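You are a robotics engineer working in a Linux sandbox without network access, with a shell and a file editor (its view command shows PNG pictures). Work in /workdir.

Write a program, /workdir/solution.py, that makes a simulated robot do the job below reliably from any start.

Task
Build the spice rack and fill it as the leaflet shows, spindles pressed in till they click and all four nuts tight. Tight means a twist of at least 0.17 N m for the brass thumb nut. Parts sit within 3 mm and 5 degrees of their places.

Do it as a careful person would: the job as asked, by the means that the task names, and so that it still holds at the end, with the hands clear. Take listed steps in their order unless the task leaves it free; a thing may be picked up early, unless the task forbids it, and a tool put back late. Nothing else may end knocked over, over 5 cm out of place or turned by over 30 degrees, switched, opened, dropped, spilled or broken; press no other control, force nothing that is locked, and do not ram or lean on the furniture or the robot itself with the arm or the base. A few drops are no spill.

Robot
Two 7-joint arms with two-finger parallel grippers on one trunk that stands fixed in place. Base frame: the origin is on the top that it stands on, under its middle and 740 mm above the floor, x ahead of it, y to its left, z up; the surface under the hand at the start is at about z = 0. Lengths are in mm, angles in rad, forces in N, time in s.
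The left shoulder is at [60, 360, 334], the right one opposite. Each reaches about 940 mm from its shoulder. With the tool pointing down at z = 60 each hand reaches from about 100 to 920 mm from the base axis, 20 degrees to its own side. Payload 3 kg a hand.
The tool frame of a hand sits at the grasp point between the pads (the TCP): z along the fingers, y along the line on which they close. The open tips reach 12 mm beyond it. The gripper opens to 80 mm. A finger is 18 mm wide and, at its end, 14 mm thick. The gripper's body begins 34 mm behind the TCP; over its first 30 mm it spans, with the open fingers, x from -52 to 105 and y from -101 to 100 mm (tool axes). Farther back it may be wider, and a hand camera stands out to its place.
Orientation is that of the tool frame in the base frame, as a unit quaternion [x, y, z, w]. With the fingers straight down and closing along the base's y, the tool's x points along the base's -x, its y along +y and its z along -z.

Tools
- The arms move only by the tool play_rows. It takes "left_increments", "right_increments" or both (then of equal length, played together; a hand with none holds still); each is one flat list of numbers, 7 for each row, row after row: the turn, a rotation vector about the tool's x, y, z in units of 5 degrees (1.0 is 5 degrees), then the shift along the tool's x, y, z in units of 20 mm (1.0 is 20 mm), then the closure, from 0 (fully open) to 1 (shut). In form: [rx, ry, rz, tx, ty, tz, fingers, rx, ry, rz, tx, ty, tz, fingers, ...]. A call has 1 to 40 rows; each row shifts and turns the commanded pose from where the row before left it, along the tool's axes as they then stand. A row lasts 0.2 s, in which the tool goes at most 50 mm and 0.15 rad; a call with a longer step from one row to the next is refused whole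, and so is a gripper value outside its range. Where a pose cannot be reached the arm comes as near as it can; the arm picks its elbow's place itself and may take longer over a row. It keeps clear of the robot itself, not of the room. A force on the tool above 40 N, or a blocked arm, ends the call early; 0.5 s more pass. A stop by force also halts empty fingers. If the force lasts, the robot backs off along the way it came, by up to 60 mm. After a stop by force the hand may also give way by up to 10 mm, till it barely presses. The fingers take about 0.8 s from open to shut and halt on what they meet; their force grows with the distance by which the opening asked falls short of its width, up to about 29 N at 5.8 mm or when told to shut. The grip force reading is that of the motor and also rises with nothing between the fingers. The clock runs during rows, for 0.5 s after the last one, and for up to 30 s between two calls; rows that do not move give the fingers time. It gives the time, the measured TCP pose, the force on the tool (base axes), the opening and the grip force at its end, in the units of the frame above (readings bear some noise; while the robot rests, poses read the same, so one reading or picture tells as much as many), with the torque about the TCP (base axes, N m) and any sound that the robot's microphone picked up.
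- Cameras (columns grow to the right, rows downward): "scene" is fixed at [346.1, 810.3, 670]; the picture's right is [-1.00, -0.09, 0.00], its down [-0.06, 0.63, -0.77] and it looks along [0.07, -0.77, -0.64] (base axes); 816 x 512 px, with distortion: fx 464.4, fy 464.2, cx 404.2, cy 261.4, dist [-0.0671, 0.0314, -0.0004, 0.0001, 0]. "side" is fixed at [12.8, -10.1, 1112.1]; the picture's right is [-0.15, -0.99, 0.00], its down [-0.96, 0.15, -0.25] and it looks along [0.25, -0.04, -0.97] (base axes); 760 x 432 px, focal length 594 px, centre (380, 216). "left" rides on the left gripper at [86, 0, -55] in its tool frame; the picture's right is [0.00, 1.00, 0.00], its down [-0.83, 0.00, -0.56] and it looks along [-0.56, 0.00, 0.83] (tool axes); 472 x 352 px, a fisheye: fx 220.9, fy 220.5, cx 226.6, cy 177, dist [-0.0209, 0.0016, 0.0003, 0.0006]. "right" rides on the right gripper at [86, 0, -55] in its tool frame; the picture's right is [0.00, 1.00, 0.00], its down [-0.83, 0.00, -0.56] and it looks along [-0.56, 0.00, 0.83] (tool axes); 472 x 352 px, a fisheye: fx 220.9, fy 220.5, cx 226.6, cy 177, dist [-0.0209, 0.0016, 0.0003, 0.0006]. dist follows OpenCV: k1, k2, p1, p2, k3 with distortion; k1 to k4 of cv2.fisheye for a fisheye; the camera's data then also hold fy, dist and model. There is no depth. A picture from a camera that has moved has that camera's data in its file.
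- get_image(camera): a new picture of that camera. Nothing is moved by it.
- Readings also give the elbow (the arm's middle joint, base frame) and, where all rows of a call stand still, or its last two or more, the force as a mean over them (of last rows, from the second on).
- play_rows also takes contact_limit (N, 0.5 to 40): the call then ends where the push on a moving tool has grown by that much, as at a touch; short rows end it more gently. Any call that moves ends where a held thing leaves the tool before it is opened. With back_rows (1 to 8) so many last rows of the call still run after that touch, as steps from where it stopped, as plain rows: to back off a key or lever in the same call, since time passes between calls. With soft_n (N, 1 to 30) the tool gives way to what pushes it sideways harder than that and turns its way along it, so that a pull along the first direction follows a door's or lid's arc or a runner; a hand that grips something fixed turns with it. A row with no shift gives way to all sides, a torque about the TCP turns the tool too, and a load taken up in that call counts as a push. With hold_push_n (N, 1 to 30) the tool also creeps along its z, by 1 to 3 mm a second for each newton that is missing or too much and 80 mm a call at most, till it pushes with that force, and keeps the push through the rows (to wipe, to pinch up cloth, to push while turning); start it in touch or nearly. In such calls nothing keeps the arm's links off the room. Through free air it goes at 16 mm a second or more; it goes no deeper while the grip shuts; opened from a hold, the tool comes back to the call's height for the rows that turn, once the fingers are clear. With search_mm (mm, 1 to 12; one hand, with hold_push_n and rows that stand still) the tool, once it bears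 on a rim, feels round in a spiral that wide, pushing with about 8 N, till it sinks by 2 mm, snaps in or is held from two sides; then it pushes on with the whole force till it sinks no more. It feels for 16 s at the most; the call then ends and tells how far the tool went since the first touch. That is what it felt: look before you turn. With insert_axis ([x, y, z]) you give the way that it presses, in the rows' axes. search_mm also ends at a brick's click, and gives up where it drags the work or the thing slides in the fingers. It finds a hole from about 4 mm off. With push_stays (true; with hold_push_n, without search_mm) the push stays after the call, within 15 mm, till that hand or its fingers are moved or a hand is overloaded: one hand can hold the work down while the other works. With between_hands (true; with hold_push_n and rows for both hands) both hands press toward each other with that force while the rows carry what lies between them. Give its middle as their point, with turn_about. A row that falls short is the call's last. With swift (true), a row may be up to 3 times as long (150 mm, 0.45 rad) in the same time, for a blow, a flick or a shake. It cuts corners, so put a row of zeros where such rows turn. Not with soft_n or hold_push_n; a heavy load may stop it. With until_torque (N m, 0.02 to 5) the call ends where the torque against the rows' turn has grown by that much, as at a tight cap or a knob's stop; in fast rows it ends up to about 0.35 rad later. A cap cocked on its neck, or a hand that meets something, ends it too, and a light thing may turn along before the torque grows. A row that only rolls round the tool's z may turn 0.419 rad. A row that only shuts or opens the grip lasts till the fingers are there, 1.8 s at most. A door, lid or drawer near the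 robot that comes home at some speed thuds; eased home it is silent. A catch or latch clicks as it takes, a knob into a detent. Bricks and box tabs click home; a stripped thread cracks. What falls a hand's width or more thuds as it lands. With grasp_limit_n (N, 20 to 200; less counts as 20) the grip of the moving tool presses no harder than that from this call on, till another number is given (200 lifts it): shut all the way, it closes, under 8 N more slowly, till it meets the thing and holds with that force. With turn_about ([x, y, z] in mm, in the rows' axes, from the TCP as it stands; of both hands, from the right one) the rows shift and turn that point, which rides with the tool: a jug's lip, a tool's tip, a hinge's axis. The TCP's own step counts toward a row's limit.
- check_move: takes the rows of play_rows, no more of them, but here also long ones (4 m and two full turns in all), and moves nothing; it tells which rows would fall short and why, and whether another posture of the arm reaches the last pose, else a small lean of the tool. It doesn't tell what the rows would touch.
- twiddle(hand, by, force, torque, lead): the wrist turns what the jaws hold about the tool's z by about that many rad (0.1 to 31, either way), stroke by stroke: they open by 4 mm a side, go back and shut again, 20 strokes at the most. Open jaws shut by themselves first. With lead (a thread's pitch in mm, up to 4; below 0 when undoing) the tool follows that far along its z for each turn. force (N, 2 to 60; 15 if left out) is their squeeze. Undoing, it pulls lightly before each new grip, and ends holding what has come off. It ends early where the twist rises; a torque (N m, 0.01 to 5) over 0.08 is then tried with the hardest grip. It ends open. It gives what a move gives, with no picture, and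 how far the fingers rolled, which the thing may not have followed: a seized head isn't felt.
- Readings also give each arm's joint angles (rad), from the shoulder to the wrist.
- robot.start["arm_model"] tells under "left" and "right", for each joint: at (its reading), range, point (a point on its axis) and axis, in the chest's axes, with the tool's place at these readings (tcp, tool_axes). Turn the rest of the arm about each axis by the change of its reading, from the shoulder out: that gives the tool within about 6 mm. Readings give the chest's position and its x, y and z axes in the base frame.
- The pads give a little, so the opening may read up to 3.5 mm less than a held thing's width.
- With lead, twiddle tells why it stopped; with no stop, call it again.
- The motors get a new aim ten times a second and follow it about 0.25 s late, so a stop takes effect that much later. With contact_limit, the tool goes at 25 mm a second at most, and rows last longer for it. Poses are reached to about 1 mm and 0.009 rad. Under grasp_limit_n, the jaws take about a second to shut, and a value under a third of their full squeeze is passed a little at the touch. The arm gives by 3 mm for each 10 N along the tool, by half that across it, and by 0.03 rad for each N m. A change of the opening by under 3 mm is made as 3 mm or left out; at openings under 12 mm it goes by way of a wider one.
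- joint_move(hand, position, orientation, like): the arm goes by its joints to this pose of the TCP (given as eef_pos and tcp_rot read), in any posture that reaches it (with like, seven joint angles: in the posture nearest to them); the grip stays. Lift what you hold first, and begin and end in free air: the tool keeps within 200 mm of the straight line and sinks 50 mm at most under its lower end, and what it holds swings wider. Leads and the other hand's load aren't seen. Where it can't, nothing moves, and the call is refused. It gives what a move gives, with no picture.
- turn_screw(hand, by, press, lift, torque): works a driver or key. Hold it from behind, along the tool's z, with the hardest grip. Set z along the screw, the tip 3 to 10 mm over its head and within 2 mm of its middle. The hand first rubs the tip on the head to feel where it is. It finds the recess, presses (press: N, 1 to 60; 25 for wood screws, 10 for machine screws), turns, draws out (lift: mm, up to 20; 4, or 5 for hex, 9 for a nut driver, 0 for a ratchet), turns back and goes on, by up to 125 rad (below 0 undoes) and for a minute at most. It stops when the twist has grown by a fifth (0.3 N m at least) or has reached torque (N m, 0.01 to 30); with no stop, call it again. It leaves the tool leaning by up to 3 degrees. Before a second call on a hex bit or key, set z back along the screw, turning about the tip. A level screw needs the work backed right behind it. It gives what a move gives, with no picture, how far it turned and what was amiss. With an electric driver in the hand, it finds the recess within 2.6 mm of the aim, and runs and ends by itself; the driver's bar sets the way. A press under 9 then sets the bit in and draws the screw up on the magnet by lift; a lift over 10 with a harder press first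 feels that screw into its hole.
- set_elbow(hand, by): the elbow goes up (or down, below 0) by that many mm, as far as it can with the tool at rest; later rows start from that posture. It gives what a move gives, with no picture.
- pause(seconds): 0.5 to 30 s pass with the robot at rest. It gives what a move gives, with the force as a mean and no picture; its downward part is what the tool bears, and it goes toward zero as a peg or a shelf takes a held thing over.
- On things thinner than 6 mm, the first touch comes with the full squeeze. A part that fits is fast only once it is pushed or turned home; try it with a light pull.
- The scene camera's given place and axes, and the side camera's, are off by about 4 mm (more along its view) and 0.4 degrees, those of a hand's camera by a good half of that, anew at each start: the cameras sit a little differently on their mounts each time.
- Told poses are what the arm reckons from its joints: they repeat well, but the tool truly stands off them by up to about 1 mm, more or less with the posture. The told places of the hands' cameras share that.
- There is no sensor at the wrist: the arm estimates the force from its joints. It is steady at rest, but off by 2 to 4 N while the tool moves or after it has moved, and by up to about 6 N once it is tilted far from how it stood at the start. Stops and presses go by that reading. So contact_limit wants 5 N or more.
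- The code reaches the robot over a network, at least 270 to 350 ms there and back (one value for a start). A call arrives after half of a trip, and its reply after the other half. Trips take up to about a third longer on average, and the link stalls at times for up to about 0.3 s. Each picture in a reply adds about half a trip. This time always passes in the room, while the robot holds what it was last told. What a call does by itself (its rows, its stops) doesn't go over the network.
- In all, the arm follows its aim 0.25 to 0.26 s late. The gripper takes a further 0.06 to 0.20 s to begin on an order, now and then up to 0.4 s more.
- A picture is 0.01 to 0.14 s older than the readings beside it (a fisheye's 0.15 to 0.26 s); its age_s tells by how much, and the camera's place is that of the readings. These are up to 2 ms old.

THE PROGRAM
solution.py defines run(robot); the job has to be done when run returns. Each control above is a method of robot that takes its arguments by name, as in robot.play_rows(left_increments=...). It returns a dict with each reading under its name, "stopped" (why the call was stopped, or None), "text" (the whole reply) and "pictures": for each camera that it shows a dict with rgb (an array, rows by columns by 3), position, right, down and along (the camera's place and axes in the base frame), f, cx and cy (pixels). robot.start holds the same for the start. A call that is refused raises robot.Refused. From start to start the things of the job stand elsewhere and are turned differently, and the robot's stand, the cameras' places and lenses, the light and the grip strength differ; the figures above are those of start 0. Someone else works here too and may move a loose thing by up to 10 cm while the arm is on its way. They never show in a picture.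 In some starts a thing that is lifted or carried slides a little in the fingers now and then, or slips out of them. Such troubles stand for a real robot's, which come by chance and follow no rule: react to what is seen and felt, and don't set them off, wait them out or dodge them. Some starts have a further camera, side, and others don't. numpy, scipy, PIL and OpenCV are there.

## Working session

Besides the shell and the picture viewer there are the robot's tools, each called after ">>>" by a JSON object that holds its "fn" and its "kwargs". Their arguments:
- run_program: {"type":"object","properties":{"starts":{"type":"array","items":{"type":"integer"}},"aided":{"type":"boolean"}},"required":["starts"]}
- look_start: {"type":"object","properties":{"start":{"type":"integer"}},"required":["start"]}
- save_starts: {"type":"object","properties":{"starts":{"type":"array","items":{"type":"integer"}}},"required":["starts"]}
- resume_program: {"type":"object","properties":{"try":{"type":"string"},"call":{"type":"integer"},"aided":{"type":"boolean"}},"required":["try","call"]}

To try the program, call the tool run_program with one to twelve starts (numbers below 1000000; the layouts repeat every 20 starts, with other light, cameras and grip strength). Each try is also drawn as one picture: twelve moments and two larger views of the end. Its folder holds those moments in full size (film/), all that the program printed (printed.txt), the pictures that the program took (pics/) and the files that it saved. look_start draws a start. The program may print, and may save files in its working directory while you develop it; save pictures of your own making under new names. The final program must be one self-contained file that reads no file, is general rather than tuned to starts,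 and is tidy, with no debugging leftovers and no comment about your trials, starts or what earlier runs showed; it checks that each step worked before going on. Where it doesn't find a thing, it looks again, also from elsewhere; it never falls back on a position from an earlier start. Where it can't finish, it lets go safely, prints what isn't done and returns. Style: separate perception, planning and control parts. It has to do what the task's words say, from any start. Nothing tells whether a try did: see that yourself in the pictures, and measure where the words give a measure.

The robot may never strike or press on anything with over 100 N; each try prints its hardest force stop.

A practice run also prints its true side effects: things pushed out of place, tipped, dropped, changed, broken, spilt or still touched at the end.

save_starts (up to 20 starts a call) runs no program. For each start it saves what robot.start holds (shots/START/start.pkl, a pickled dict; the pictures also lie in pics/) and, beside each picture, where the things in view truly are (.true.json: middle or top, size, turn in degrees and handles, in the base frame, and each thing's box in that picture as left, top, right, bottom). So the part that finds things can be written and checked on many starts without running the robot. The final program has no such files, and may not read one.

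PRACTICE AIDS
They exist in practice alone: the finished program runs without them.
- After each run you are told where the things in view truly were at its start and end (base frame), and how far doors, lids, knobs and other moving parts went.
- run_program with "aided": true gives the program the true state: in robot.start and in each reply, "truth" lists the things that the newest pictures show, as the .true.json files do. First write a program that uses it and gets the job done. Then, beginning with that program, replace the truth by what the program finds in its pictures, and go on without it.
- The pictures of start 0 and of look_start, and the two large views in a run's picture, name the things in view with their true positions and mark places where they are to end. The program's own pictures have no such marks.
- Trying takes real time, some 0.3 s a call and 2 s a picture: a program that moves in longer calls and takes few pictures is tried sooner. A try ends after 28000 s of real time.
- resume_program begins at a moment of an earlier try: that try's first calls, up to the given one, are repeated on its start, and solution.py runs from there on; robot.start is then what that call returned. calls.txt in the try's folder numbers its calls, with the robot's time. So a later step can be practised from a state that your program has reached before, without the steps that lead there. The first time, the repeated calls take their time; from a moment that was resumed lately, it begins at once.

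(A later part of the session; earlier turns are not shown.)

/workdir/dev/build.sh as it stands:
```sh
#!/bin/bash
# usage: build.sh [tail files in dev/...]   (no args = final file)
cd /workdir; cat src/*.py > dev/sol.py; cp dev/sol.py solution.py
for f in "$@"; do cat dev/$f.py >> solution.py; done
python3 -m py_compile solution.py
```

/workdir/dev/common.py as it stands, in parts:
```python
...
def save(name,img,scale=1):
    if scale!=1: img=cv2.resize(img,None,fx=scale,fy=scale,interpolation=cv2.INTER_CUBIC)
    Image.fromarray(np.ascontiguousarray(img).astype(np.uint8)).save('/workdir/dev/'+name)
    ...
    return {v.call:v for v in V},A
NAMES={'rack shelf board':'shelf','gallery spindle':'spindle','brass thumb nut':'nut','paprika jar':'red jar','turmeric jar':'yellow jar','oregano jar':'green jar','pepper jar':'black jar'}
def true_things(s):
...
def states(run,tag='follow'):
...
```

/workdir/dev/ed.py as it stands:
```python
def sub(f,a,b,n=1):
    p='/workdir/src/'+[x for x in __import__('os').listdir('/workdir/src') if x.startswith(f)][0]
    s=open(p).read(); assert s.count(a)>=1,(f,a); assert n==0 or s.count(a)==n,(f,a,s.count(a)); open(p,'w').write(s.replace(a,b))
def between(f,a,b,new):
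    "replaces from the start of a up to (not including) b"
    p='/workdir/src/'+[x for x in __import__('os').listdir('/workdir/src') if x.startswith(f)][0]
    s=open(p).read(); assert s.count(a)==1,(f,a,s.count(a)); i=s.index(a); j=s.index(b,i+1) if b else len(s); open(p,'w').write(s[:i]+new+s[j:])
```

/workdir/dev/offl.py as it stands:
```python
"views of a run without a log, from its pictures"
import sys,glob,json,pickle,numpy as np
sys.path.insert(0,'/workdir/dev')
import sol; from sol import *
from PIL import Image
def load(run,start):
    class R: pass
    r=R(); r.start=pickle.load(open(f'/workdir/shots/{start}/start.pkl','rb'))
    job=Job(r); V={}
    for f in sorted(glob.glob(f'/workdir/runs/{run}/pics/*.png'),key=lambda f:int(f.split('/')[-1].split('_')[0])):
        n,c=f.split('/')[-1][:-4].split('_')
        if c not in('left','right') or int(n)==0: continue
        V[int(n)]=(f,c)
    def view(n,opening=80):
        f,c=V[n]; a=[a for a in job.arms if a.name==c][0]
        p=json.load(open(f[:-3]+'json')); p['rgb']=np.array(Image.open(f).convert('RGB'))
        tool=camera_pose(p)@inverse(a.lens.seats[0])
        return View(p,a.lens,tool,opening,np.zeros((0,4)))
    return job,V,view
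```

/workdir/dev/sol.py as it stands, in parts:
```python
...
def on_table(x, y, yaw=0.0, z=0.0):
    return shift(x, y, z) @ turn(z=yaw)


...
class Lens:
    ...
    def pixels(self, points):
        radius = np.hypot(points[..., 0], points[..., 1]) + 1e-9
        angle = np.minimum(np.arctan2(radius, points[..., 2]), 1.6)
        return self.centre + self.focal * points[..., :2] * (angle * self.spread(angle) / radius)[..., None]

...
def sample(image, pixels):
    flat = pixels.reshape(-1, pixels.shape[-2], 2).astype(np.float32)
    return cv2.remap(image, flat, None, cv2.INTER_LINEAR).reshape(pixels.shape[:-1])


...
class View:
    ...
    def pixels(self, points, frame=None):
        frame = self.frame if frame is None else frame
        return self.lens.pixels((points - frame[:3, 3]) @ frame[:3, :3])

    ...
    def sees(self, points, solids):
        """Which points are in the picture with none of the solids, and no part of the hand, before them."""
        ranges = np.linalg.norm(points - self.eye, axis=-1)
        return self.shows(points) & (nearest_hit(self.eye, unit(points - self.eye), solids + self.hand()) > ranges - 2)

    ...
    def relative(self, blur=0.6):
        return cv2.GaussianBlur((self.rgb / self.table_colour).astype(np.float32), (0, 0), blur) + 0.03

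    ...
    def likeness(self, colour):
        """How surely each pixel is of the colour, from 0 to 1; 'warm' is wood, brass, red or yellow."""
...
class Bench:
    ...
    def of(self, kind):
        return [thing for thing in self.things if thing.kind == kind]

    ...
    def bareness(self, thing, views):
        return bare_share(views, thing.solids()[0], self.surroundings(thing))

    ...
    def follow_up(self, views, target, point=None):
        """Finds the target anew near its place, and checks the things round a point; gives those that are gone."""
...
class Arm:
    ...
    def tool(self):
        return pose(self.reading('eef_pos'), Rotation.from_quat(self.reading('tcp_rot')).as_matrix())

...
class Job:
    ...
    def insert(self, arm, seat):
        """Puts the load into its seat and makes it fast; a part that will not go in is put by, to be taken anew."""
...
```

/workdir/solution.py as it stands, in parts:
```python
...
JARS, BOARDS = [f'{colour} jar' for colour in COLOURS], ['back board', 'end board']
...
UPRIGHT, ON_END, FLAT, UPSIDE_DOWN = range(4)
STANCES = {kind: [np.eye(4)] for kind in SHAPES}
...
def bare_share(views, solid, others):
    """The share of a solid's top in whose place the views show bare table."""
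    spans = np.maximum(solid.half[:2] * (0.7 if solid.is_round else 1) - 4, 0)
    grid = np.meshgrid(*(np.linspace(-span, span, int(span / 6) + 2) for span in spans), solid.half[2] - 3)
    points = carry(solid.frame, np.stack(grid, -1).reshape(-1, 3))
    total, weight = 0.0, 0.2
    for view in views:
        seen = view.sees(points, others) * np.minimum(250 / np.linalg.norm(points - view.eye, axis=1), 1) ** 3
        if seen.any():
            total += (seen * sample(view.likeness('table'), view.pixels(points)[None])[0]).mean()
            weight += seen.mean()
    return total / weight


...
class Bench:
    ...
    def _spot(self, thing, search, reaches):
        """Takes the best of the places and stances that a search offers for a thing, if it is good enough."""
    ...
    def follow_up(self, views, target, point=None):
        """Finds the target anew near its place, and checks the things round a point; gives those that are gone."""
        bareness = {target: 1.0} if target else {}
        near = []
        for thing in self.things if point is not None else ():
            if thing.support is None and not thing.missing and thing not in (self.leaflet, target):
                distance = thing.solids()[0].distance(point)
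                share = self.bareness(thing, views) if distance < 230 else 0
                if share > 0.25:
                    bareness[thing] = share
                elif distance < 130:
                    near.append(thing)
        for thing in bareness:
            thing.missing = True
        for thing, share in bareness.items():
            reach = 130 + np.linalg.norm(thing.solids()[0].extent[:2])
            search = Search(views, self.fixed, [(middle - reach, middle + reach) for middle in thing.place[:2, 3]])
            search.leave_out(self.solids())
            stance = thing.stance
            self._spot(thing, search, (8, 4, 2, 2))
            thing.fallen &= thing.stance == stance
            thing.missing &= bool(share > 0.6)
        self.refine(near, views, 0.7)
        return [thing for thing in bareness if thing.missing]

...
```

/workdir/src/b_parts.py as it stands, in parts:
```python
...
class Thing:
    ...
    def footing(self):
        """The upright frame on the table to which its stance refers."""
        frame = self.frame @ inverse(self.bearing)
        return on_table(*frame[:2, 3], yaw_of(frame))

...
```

```bash
cd /workdir; cat > /tmp/a3.py <<'EOF'
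import sys; sys.path.insert(0,'/workdir/dev')
from offl import *
sol.note=lambda t,l=0: print('   ',t) if 'black' in t else None
job,V,view=load('056_start246',246); B=job.bench
for a in job.arms: a.lens.is_calibrated=True
jar=B.of('black jar')[0]; N=list(V)
def reset(f): jar.place,jar.missing,jar.fallen=on_table(68,-135),False,f
for s in (8,189,348,538,636,681):
    views=[view(n) for n in N[N.index(s):N.index(s)+10]]; reset(False)
    print('survey',s,'bare %.2f'%B.bareness(jar,views))
for pair in ((83,86),(231,234),(239,242),(252,255),(338,340),(376,378),(456,458),(724,727),(736,738),(771,)):
    views=[view(n) for n in pair]; reset(True)
    print(pair,'bare %.2f'%B.bareness(jar,views))
    B.follow_up(views,jar); print('  ->',jar.stance,np.round(jar.footing[:2,3]),jar.missing)
EOF
OMP_NUM_THREADS=1 python3 /tmp/a3.py; grep -n "fallen" src/*.py | grep -v "^src/c2\|^src/h_"; sed -n 10,50p src/b_parts.py
```

```text
survey 8 bare 0.01
survey 189 bare 0.01
survey 348 bare 0.01
survey 538 bare 0.01
survey 636 bare 0.01
survey 681 bare 0.01
(83, 86) bare 0.18
      spot black jar 0 0.90 0.80 [  77. -126.]
      spot black jar 0 0.26 1.00 [  73. -133.]
      spot black jar 1 0.99 0.00 [ 112. -231.]
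      spot black jar 1 0.98 0.47 [  -9. -140.]
      spot black jar 1 0.95 0.44 [ 105. -211.]
  -> 0 [  77. -126.] False
(231, 234) bare 0.00
      spot black jar 0 0.37 0.00 [91. 20.]
      spot black jar 0 0.00 0.00 [  68. -135.]
      spot black jar 1 0.55 0.22 [153.  64.]
  -> 0 [  68. -135.] True
(239, 242) bare 0.47
      spot black jar 0 0.52 0.00 [ 99. -24.]
      spot black jar 0 0.48 0.00 [119. -28.]
      spot black jar 0 0.38 0.00 [141. -28.]
      spot black jar 1 0.73 0.58 [ 124. -135.]
      spot black jar 1 0.58 0.88 [-32.  -5.]
  -> 1 [ 12. -17.] False
(252, 255) bare 0.00
      spot black jar 0 0.40 0.17 [ 207. -250.]
  -> 0 [  68. -135.] True
(338, 340) bare 0.30
      spot black jar 0 0.59 0.38 [ 203. -227.]
      spot black jar 0 0.47 0.00 [ 200. -277.]
      spot black jar 0 0.08 0.00 [  69. -139.]
      spot black jar 1 0.79 0.33 [ 111. -196.]
      spot black jar 1 0.76 0.00 [ -64. -177.]
      spot black jar 1 0.72 0.09 [ -75. -227.]
  -> 1 [  67. -182.] False
(376, 378) bare 0.23
      spot black jar 0 0.57 0.45 [ 203. -225.]
      spot black jar 0 0.45 0.00 [ 199. -281.]
      spot black jar 0 0.09 0.00 [  68. -139.]
      spot black jar 1 0.84 0.46 [ 102. -109.]
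      spot black jar 1 0.76 0.00 [ -77. -197.]
      spot black jar 1 0.74 0.00 [ -83. -222.]
  -> 1 [  69. -141.] False
(456, 458) bare 0.05
      spot black jar 0 0.59 0.56 [  71. -137.]
      spot black jar 0 0.46 0.50 [  65. -137.]
      spot black jar 1 0.83 0.15 [ 12. -63.]
      spot black jar 1 0.78 0.05 [  79. -115.]
      spot black jar 1 0.69 0.18 [  25. -260.]
  -> 0 [  71. -137.] False
(724, 727) bare 0.31
      spot black jar 0 0.40 0.00 [106.  12.]
      spot black jar 1 0.91 0.27 [ 28. -89.]
      spot black jar 1 0.89 0.27 [  8. -86.]
  -> 1 [  14. -132.] False
(736, 738) bare 0.11
      spot black jar 0 0.59 0.53 [  69. -137.]
      spot black jar 0 0.45 0.25 [ 100. -136.]
      spot black jar 0 0.44 0.39 [115. -53.]
      spot black jar 0 0.32 0.46 [  63. -138.]
      spot black jar 1 0.82 0.16 [ 10. -79.]
      spot black jar 1 0.68 0.13 [-55. -89.]
  -> 1 [  10. -125.] False
(771,) bare 0.00
      spot black jar 0 0.59 1.00 [  73. -136.]
      spot black jar 0 0.48 1.00 [  73. -136.]
      spot black jar 1 0.96 0.12 [ -38. -180.]
      spot black jar 1 0.95 0.00 [  32. -216.]
      spot black jar 1 0.88 0.00 [  57. -212.]
  -> 0 [  73. -136.] False
src/b_parts.py:67:    A thing counts as `fallen` as long as it may be in another stance than the believed one.
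src/b_parts.py:72:        self.missing, self.fallen, self.fitted, self.seat = place is None, False, False, None
SPINDLE_X = (-56.0, 0.0, 56.0)
POCKET_X = (-84.0, -28.0, 28.0, 84.0)
SHEET = shift(z=6) @ turn(x=np.radians(60))
DIAGRAM_DISCS = carry(SHEET, [(u, 44, 0) for u in (44.6, 81.8, 119.0, 156.2)])


def jar_shape(colour):
    return [cylinder(22, (76, 92), colour), cylinder(22, (0, 76))]


SHAPES = {
    'shelf': [box(276, 96, (0, SHELF_TOP), 'warm')]
    + [cylinder(2.6, (SHELF_TOP, STUD_TOP), None, x, y) for x in (-STUD_X, STUD_X) for y in (-STUD_Y, STUD_Y)],
    'holder': [box(150, (-21, 69), (0, 16), 'warm'), box(120, 27, (16, 38))],
    'leaflet': [box((9, 193), (12, 77), (0, 0.2), 'warm').moved(SHEET)],
    'back board': [box(226, 9, (0, 60), 'warm')],
    'spindle': [cylinder(6.5, (10, 60), 'warm'), cylinder(3.4, (0, 10), 'warm'), cylinder(2.6, (60, 68), 'warm')],
    'end board': [box(96, 22, (0, 50), 'warm')],
    'grooved rail': [box(276, 20, (0, 10), 'warm')],
    'bored rail': [box(276, 20, (0, 10), 'warm')],
    'nut': [cylinder(10.5, (0, 12), 'warm'), cylinder(8.3, (12, 14.5), 'warm'), cylinder(5.2, (14.5, 16.5), 'warm')],
    **{f'{colour} jar': jar_shape(colour) for colour in COLOURS},
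}
EASEL = [box(424, (-3, 299), (-30, 1)).moved(SHEET), box(424, (60, 215), (0, 100))]
JARS, BOARDS = [f'{colour} jar' for colour in COLOURS], ['back board', 'end board']
STRIPES = {jar: [cylinder(22.2, (z, z + 4), colour) for z in (23.5, 51.5)] for jar, colour in zip(JARS, COLOURS)}


def toppled(kind, **angles):
    """The pose of a part that is turned over, with its middle above the origin and its lowest point at z = 0."""
    solids = [solid.moved(turn(**angles)) for solid in SHAPES[kind]]
    corners = np.array([solid.frame[:3, 3] + side * solid.extent for solid in solids for side in (1, -1)])
    low, high = corners.min(0), corners.max(0)
    return shift(*-(low + high)[:2] / 2, -low[2]) @ turn(**angles)


UPRIGHT, ON_END, FLAT, UPSIDE_DOWN = range(4)
STANCES = {kind: [np.eye(4)] for kind in SHAPES}
for jar in JARS:
    STANCES[jar].append(toppled(jar, y=np.pi / 2))
for lying in ('spindle', 'nut'):
```

```bash
cd /workdir; cat > /tmp/a4.py <<'EOF'
import sys; sys.path.insert(0,'/workdir/dev')
from offl import *
from PIL import ImageDraw
job,V,view=load('056_start246',246); B=job.bench
jar=B.of('black jar')[0]; jar.place,jar.missing=on_table(70,-135),False
ns=(83,86,239,242,338,340,724,727)
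W=Image.new('RGB',(472*4,352*2))
for i,n in enumerate(ns):
    v=view(n); im=Image.fromarray(v.rgb); d=ImageDraw.Draw(im)
    d.text((4,4),f'{n} bare {B.bareness(jar,[v]):.2f}',fill=(255,255,0))
    for z in (0,46,89):
        x,y=v.pixels(np.array([70,-135,z],float)); d.ellipse((x-3,y-3,x+3,y+3),outline=(255,0,255))
    W.paste(im,(472*(i%4),352*(i//4)))
W.save('/workdir/dev/o.png')
EOF
OMP_NUM_THREADS=1 python3 /tmp/a4.py
```

```text
(no output)
```

View /workdir/dev/o.png

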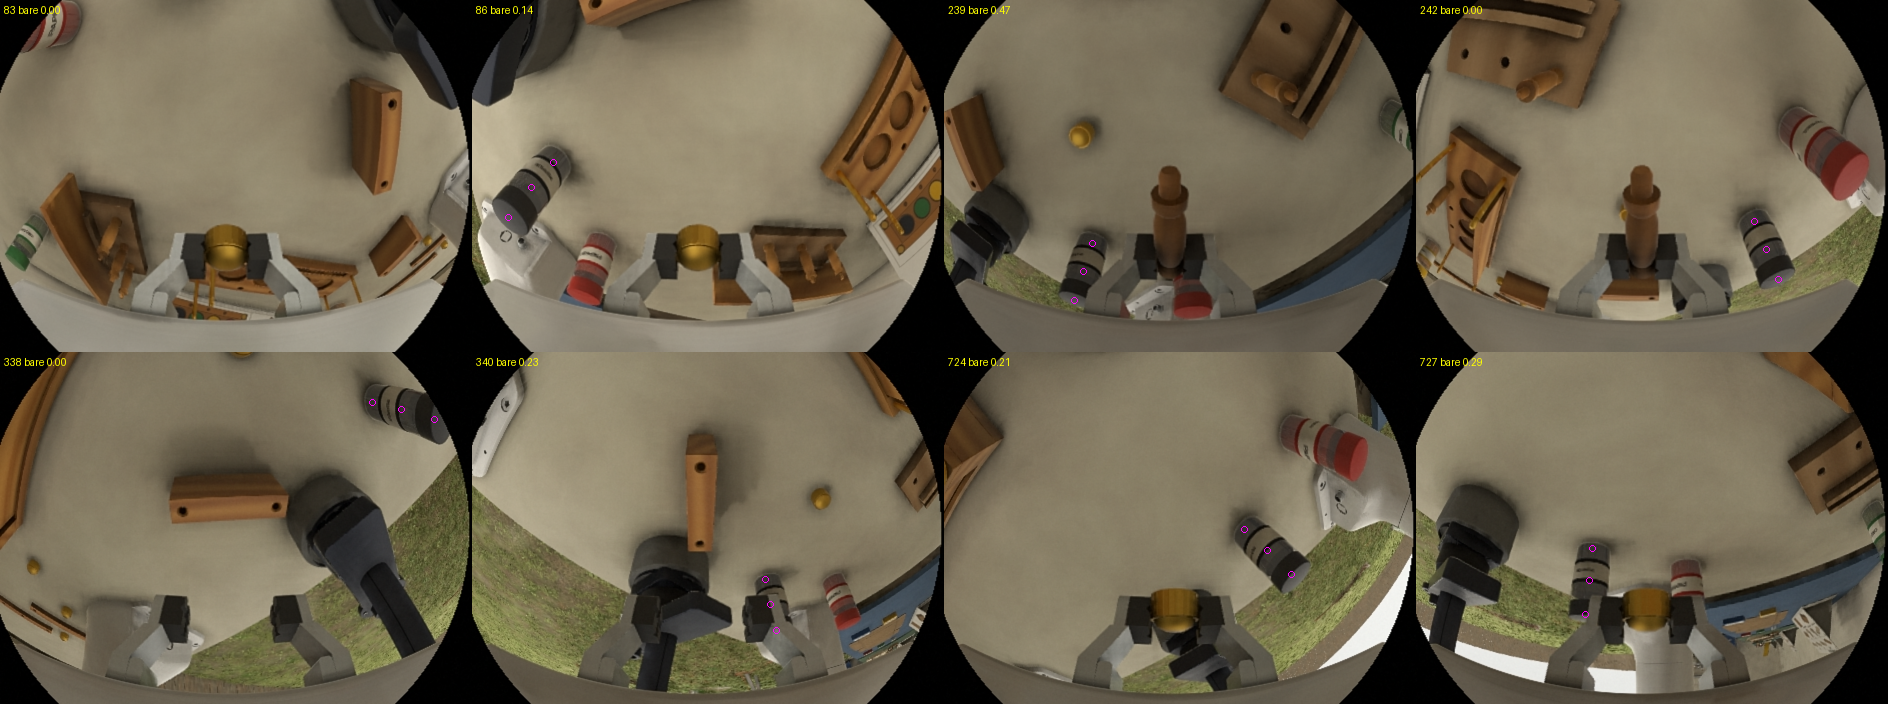

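```bash
cd /workdir; cat > /tmp/a5.py <<'EOF'
import sys; sys.path.insert(0,'/workdir/dev')
from offl import *
job,V,view=load('056_start246',246); B=job.bench
pts=np.array([(70+x,-135+y,89) for x in (-11,0,11) for y in (-11,0,11)],float)
for n in (83,86,239,242,252,255,338,340,376,378,456,458,724,727,736,738,771,854,857,867,870,907):
    v=view(n); s=v.sees(pts,[])
    if s.any(): print(n,np.round(sample(v.relative()[...,1].copy(),v.pixels(pts)[None])[0][s],2))
# how bright is the bare table where a lid would be seen
vals=[]
rng=np.random.default_rng(0)
for n in list(V)[::3]:
    v=view(n); p=np.column_stack([v.tool[0,3]+rng.uniform(-150,150,200),v.tool[1,3]+rng.uniform(-150,150,200),np.full(200,89.)])
    s=v.sees(p,[]); px=v.pixels(p)[None]
    t=sample(v.likeness('table'),px)[0]; g=sample(v.relative()[...,1].copy(),px)[0]
    vals+=list(g[s&(t>0.8)])
print(np.round(np.percentile(vals,[1,5,10,25,50,75]),2))
EOF
OMP_NUM_THREADS=1 python3 /tmp/a5.py; cat dev/reg.py; ls -d runs/05[0-3]* runs/04[5-9]* | tr '\n' ' '
```

```text
86 [0.74 0.66 0.61 0.66 0.61 0.57 0.61 0.56 0.53]
239 [0.81 0.73]
340 [0.91 0.83 0.32]
378 [0.86 0.81 0.33 0.72]
456 [0.38 0.57 0.23 0.26 0.22 0.22]
458 [0.65 0.65 0.64 0.59 0.6  0.45 0.23 0.24 0.24]
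724 [0.74 0.71 0.66 0.63 0.23 0.24]
727 [0.74 0.53 0.68 0.4  0.23 0.27 0.67 0.28]
736 [0.68 0.67 0.67 0.62 0.62 0.36 0.24 0.24 0.24]
738 [0.39 0.57 0.22 0.3  0.22 0.22]
771 [0.6  0.59 0.6  0.6  0.6  0.59]
854 [0.25 0.26 0.27 0.35 0.27 0.3 ]
857 [0.31 0.3  0.29 0.28 0.29 0.3  0.28 0.28 0.28]
867 [0.46 0.45 0.46 0.45 0.44 0.45 0.38 0.41 0.4 ]
870 [0.39 0.39 0.38 0.36 0.37 0.37 0.34 0.35 0.35]
907 [0.41 0.42 0.42 0.39 0.4  0.4  0.38 0.37 0.38]
[0.57 0.67 0.76 0.9  1.01 1.08]
"regression of follow_up's target: reg.py KIND|all SHIFT EVERY WEIGHT RUN.."
import sys,glob,sol
from common import *
from multiprocessing import Pool
sol.LEVEL=0; D=float(sys.argv[2]); sol.WEIGHT=float(sys.argv[4])
def one(run):
    out=[]; rng=np.random.default_rng(1); n=0
    for call,B,vs,t,A in states(run):
        if t is None or sys.argv[1] not in ('all',t.kind) or len(vs)>2: continue
        n+=1
        if n%int(sys.argv[3]): continue
        if D:
            a=rng.uniform(0,6.3); r=rng.uniform(.2,1)*D; t.place=sol.shift(r*np.cos(a),r*np.sin(a))@t.place@sol.turn(z=rng.uniform(-.3,.3))
        b=error(t,vs); gone=B.follow_up(vs,t); out.append((run[4:],call,t.kind,b,None if gone else error(t,vs),bool(gone)))
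    return out
runs=[d.split('/')[-1] for p in sys.argv[5:] for d in sorted(glob.glob(f'/workdir/runs/{p}*'))]
R=sum(Pool(2).map(one,runs,1),[])
for r in R:
    if r[5] or r[4] is not None and (np.hypot(*r[4][:2])>3.5 or abs(r[4][2])>2): print(r[:3],'before',None if r[3] is None else np.round(r[3]),'after',None if r[4] is None else np.round(r[4],1))
E=np.array([r[4] for r in R if r[4] is not None]); print(len(R),len(E),'rms',np.round(np.sqrt((E**2).mean(0)),2),'median',np.round(np.median(np.abs(E),0),2))
runs/045_start167 runs/045_start168 runs/045_start169 runs/045_start170 runs/045_start172 runs/045_start173 runs/045_start174 runs/045_start175 runs/045_start176 runs/045_start177 runs/045_start179 runs/045_start182 runs/046_start178 runs/046_start180 runs/046_start181 runs/046_start183 runs/046_start184 runs/046_start185 runs/046_start186 runs/046_start191 runs/046_start200 runs/046_start201 runs/046_start203 runs/046_start204 runs/047_start203 runs/048_start203 runs/049_start180 runs/050_start205 runs/050_start206 runs/050_start207 runs/050_start208 runs/050_start209 runs/050_start210 runs/050_start211 runs/050_start212 runs/050_start213 runs/050_start214 runs/050_start215 runs/050_start216 runs/051_start207 runs/052_start217 runs/052_start218 runs/052_start219 runs/052_start220 runs/052_start221 runs/052_start222 runs/052_start223 runs/052_start224 runs/052_start225 runs/052_start226 runs/052_start227 runs/052_start228 runs/053_start219 runs/053_start225 runs/053_start226 runs/053_start229 runs/053_start230 runs/053_start231 runs/053_start232 runs/053_start233 runs/053_start234 runs/053_start235 runs/053_start236 runs/053_start237 
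```

```bash
cd /workdir; cat > /tmp/e2.py <<'EOF'
import sys; sys.path.insert(0,'/workdir/dev')
from ed import *
sub('c2', '''    """The share of a solid's top in whose place the views show bare table."""
''', '''    """The share of a solid's top in whose place the views show bare table.

    A black lid is judged by its underside, since its top shines grey when it is seen from the side.
    """
''')
sub('c2', '''    grid = np.meshgrid(*(np.linspace(-span, span, int(span / 6) + 2) for span in spans), solid.half[2] - 3)
''', '''    level = 1 - solid.half[2] if solid.colour == 'black' else solid.half[2] - 3
    grid = np.meshgrid(*(np.linspace(-span, span, int(span / 6) + 2) for span in spans), level)
''')
sub('c2', '''            stance = thing.stance
            self._spot(thing, search, (8, 4, 2, 2))
            thing.fallen &= thing.stance == stance
''', '''            stance, in_doubt = thing.stance, thing.fallen
            thing.fallen = thing is target and (in_doubt or thing.kind in JARS and stance != UPRIGHT)
            self._spot(thing, search, (8, 4, 2, 2))
            thing.fallen = in_doubt and thing.stance == stance
''')
sub('c2', '''        """Finds the target anew near its place, and checks the things round a point; gives those that are gone."""
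''', '''        """Finds the target anew near its place, and checks the things round a point; gives those that are gone.

        Only the target is seen well enough for its stance to be judged.
        """
''')
EOF
python3 /tmp/e2.py; dev/build.sh >/dev/null; cp bak/final_056.py solution.py; OMP_NUM_THREADS=1 python3 /tmp/a3.py | grep bare
cat > /tmp/a6.py <<'EOF'
import sys; sys.path.insert(0,'/workdir/dev')
from offl import *
job,V,view=load('056_start246',246); B=job.bench
for a in job.arms: a.lens.is_calibrated=True
jar=B.of('black jar')[0]
for pair in ((854,857),(867,870),(878,),(881,884),(887,890),(898,901),(907,),(919,922),(932,)):
    jar.place,jar.missing,jar.fallen=on_table(20,-130,0.3)@STANCES['black jar'][1],False,False
    B.follow_up([view(n) for n in pair],jar)
    print(pair,'->',jar.stance,np.round(jar.footing[:2,3]),jar.missing,jar.fallen)
N=list(V); views=[view(n) for n in N[N.index(189):N.index(189)+10]]
for p in ((250,-60),(120,-160),(300,400),(250,-400),(70,-135)):
    jar.place=on_table(*p); print(p,'%.2f'%B.bareness(jar,views))
EOF
OMP_NUM_THREADS=1 python3 /tmp/a6.py; grep -n "def states" -A32 dev/common.py; grep -l "jar slipped" runs/0[3-5]*/printed.txt runs/0[3-5]*/notes* 2>/dev/null | head -20; cat dev/nt.sh
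```

```text
survey 8 bare 0.00
survey 189 bare 0.00
survey 348 bare 0.00
survey 538 bare 0.00
survey 636 bare 0.00
survey 681 bare 0.00
(83, 86) bare 0.00
(231, 234) bare 0.00
(239, 242) bare 0.00
(252, 255) bare 0.00
(338, 340) bare 0.03
(376, 378) bare 0.01
(456, 458) bare 0.00
(724, 727) bare 0.14
(736, 738) bare 0.00
(771,) bare 0.00
(854, 857) -> 0 [  69. -138.] False False
(867, 870) -> 0 [  71. -135.] False False
(878,) -> 0 [  68. -133.] False False
(881, 884) -> 0 [  71. -135.] False False
(887, 890) -> 0 [  70. -136.] False False
(898, 901) -> 0 [  71. -135.] False False
(907,) -> 0 [  71. -134.] False False
(919, 922) -> 0 [  70. -135.] False False
(932,) -> 0 [  72. -131.] False False
(250, -60) 0.83
(120, -160) 0.78
(300, 400) 0.85
(250, -400) 0.70
(70, -135) 0.00
151:def states(run,tag='follow'):
152-    "yields (call, bench, views, target, arms) for each recorded state"
153-    import sol
154-    V,A,st=views(run)
155-    for rec in stream(f'/workdir/runs/{run}/states.stream'):
156-        if rec[1]!=tag: continue
157-        B=sol.Bench(sol.POLE+A['left'].chain.stand+A['right'].chain.stand); B.things=[]
158-        for row in rec[4]:
159-            k,p,s,m,f=row[:5]
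160-            t={'leaflet':B.leaflet,'shelf':B.shelf,'holder':B.holder}.get(k) or sol.Thing(k); t.place,t.missing,t.fitted=p,m,f
161-            t.fallen=len(row)>5 and row[5]
162-            t.support={'shelf':B.shelf,'holder':B.holder}.get(s); B.things.append(t)
163-        vs=[v for v in V if v.call<=rec[0]][-rec[2]:]
164-        for v,(e,l) in zip(vs,rec[5]): v.lens.error=e; v.lens.is_calibrated=abs(e[0,3])>0; v.load=[sol.Solid(*x) for x in l]
165-        yield rec[0],B,vs,(B.things[rec[3]] if rec[3] is not None else None),A
166-def error(thing,vs):
167-    "true minus believed, in the thing's axes; yaw; true tilt"
168-    import sol
169-    kind,frame=thing.kind,thing.frame
170-    if kind=='holder': kind,frame='back board',frame@sol.shift(z=16)
171-    T=[t for v in vs[::-1] for t in v.truth or [] if NAMES.get(t['name'],t['name'])==kind]
172-    if not T: return None
173-    t=min(T,key=lambda t:np.linalg.norm(frame[:2,3]-t['centre'][:2]))
174-    d=(t['yaw']+90*(kind=='end board')-np.degrees(sol.yaw_of(frame))+90)%180-90
175-    e=(np.array(t['centre'])-frame[:3,3])@frame[:3,:3]
176-    return np.array([e[0],e[1],0 if sol.SHAPES[kind][0].is_round else d]) if np.hypot(*e[:2])<110 else None
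177-def job_at(run,call):
178-    "a Job with the bench of the last recorded state up to the call"
179-    import sol
180-    st=pickle.load(open(f'/workdir/runs/{run}/log.stream','rb'))
181-    rec=[r for r in stream(f'/workdir/runs/{run}/states.stream') if r[0]<=call and r[1]!='load'][-1]
182-    class R: start=st
183-    J=sol.Job(R); B=J.bench; B.things=[]
#!/bin/bash
# nt.sh RUN FROM TO [WIDTH] [keep spots]
grep -v "${5:-spot }" /workdir/runs/$1/notes.txt | awk -F'[][ ]' -v a=$2 -v b=$3 '$2>=a && $2<=b' | sed 's/the commanded pose is now the measured one//; s/(the readings are from after the stop)//; s/approached as far as the arm can//; s/(1 is at the shoulder)//; s/  */ /g; s/doubt \[[^]]*\]//; s/fingers rolled/rolled/' | cut -c1-${4:-170} | uniq
```

```bash
cd /workdir; RUNS=$(grep -l "jar by .* stance 1" runs/0[3-5]*/notes.txt | xargs -n1 dirname | xargs -n1 basename); echo $RUNS; cat > /tmp/r1.py <<'EOF'
import sys; sys.path.insert(0,'/workdir/dev')
import sol
from common import *
from multiprocessing import Pool
sol.LEVEL=0
def one(run):
    out=[]
    try:
      for call,B,vs,t,A in states(run):
        if t is None or t.kind not in sol.JARS or t.stance==0: continue
        f=t.fallen; p=t.footing[:2,3].copy(); gone=B.follow_up(vs,t)
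        out.append(f'{run}@{call} {t.kind} doubt {f} -> stance {t.stance} moved {np.linalg.norm(t.footing[:2,3]-p):.0f} gone {len(gone)}')
    except Exception as e: out.append(f'{run} {e!r}')
    return out
for r in Pool(2).map(one,sys.argv[1:],1): print('\n'.join(r))
EOF
OMP_NUM_THREADS=1 timeout 500 python3 /tmp/r1.py $RUNS
```

```text
034_start122 035_start141 036_start143 039_start157 039_start158 046_start181 046_start185 050_start205 050_start208 050_start209 050_start210 050_start211 050_start214 050_start216 053_start233
034_start122@496 red jar doubt True -> stance 1 moved 1 gone 0
034_start122@523 red jar doubt False -> stance 1 moved 2 gone 0
035_start141@531 yellow jar doubt True -> stance 1 moved 1 gone 0
035_start141@558 yellow jar doubt False -> stance 1 moved 19 gone 0
035_start141@563 yellow jar doubt False -> stance 1 moved 0 gone 0
035_start141@613 yellow jar doubt True -> stance 1 moved 1 gone 0
036_start143@601 green jar doubt True -> stance 1 moved 1 gone 0
036_start143@626 green jar doubt False -> stance 1 moved 3 gone 0
039_start157@930 black jar doubt True -> stance 1 moved 1 gone 0
039_start158@622 yellow jar doubt True -> stance 1 moved 0 gone 0
039_start158@648 yellow jar doubt False -> stance 1 moved 7 gone 0
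046_start181@589 green jar doubt True -> stance 1 moved 2 gone 0
046_start185@716 black jar doubt True -> stance 1 moved 1 gone 0
050_start205@1068 yellow jar doubt True -> stance 1 moved 1 gone 0
050_start205@1091 yellow jar doubt True -> stance 1 moved 11 gone 0
050_start208@968 green jar doubt True -> stance 1 moved 1 gone 0
050_start208@992 green jar doubt False -> stance 1 moved 8 gone 0
050_start208@1076 black jar doubt True -> stance 1 moved 1 gone 0
050_start208@1099 black jar doubt False -> stance 1 moved 3 gone 0
050_start209@1357 yellow jar doubt True -> stance 1 moved 2 gone 0
050_start209@1472 black jar doubt True -> stance 1 moved 1 gone 0
050_start209@1495 black jar doubt True -> stance 1 moved 6 gone 0
050_start209@1499 black jar doubt True -> stance 1 moved 1 gone 0
050_start209@1542 black jar doubt True -> stance 1 moved 1 gone 0
050_start209@1592 black jar doubt True -> stance 1 moved 3 gone 0
050_start210@535 red jar doubt True -> stance 1 moved 1 gone 0
050_start210@558 red jar doubt False -> stance 1 moved 3 gone 0
050_start211@695 black jar doubt True -> stance 1 moved 1 gone 0
050_start214@911 black jar doubt True -> stance 1 moved 1 gone 0
050_start214@940 black jar doubt False -> stance 1 moved 3 gone 0
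050_start216@1108 yellow jar doubt True -> stance 1 moved 1 gone 0
050_start216@1133 yellow jar doubt False -> stance 1 moved 3 gone 0
050_start216@1225 green jar doubt True -> stance 1 moved 1 gone 0
050_start216@1250 green jar doubt False -> stance 1 moved 2 gone 0
053_start233@603 green jar doubt True -> stance 1 moved 1 gone 0
```

```bash
cd /workdir; python3 dev/final.py; cp -r src bak/src_057; cp solution.py bak/final_057.py; diff solution.py bak/final_056.py
```

```text
unused def run
undefined set()
2762 lines; over 130: [] ; over 120: 0
754,757c754
<     """The share of a solid's top in whose place the views show bare table.
< 
<     A black lid is judged by its underside, since its top shines grey when it is seen from the side.
<     """
---
>     """The share of a solid's top in whose place the views show bare table."""
759,760c756
<     level = 1 - solid.half[2] if solid.colour == 'black' else solid.half[2] - 3
<     grid = np.meshgrid(*(np.linspace(-span, span, int(span / 6) + 2) for span in spans), level)
---
>     grid = np.meshgrid(*(np.linspace(-span, span, int(span / 6) + 2) for span in spans), solid.half[2] - 3)
964,967c960
<         """Finds the target anew near its place, and checks the things round a point; gives those that are gone.
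< 
<         Only the target is seen well enough for its stance to be judged.
<         """
---
>         """Finds the target anew near its place, and checks the things round a point; gives those that are gone."""
984,985c977
<             stance, in_doubt = thing.stance, thing.fallen
<             thing.fallen = thing is target and (in_doubt or thing.kind in JARS and stance != UPRIGHT)
---
>             stance = thing.stance
987c979
<             thing.fallen = in_doubt and thing.stance == stance
---
>             thing.fallen &= thing.stance == stance
```

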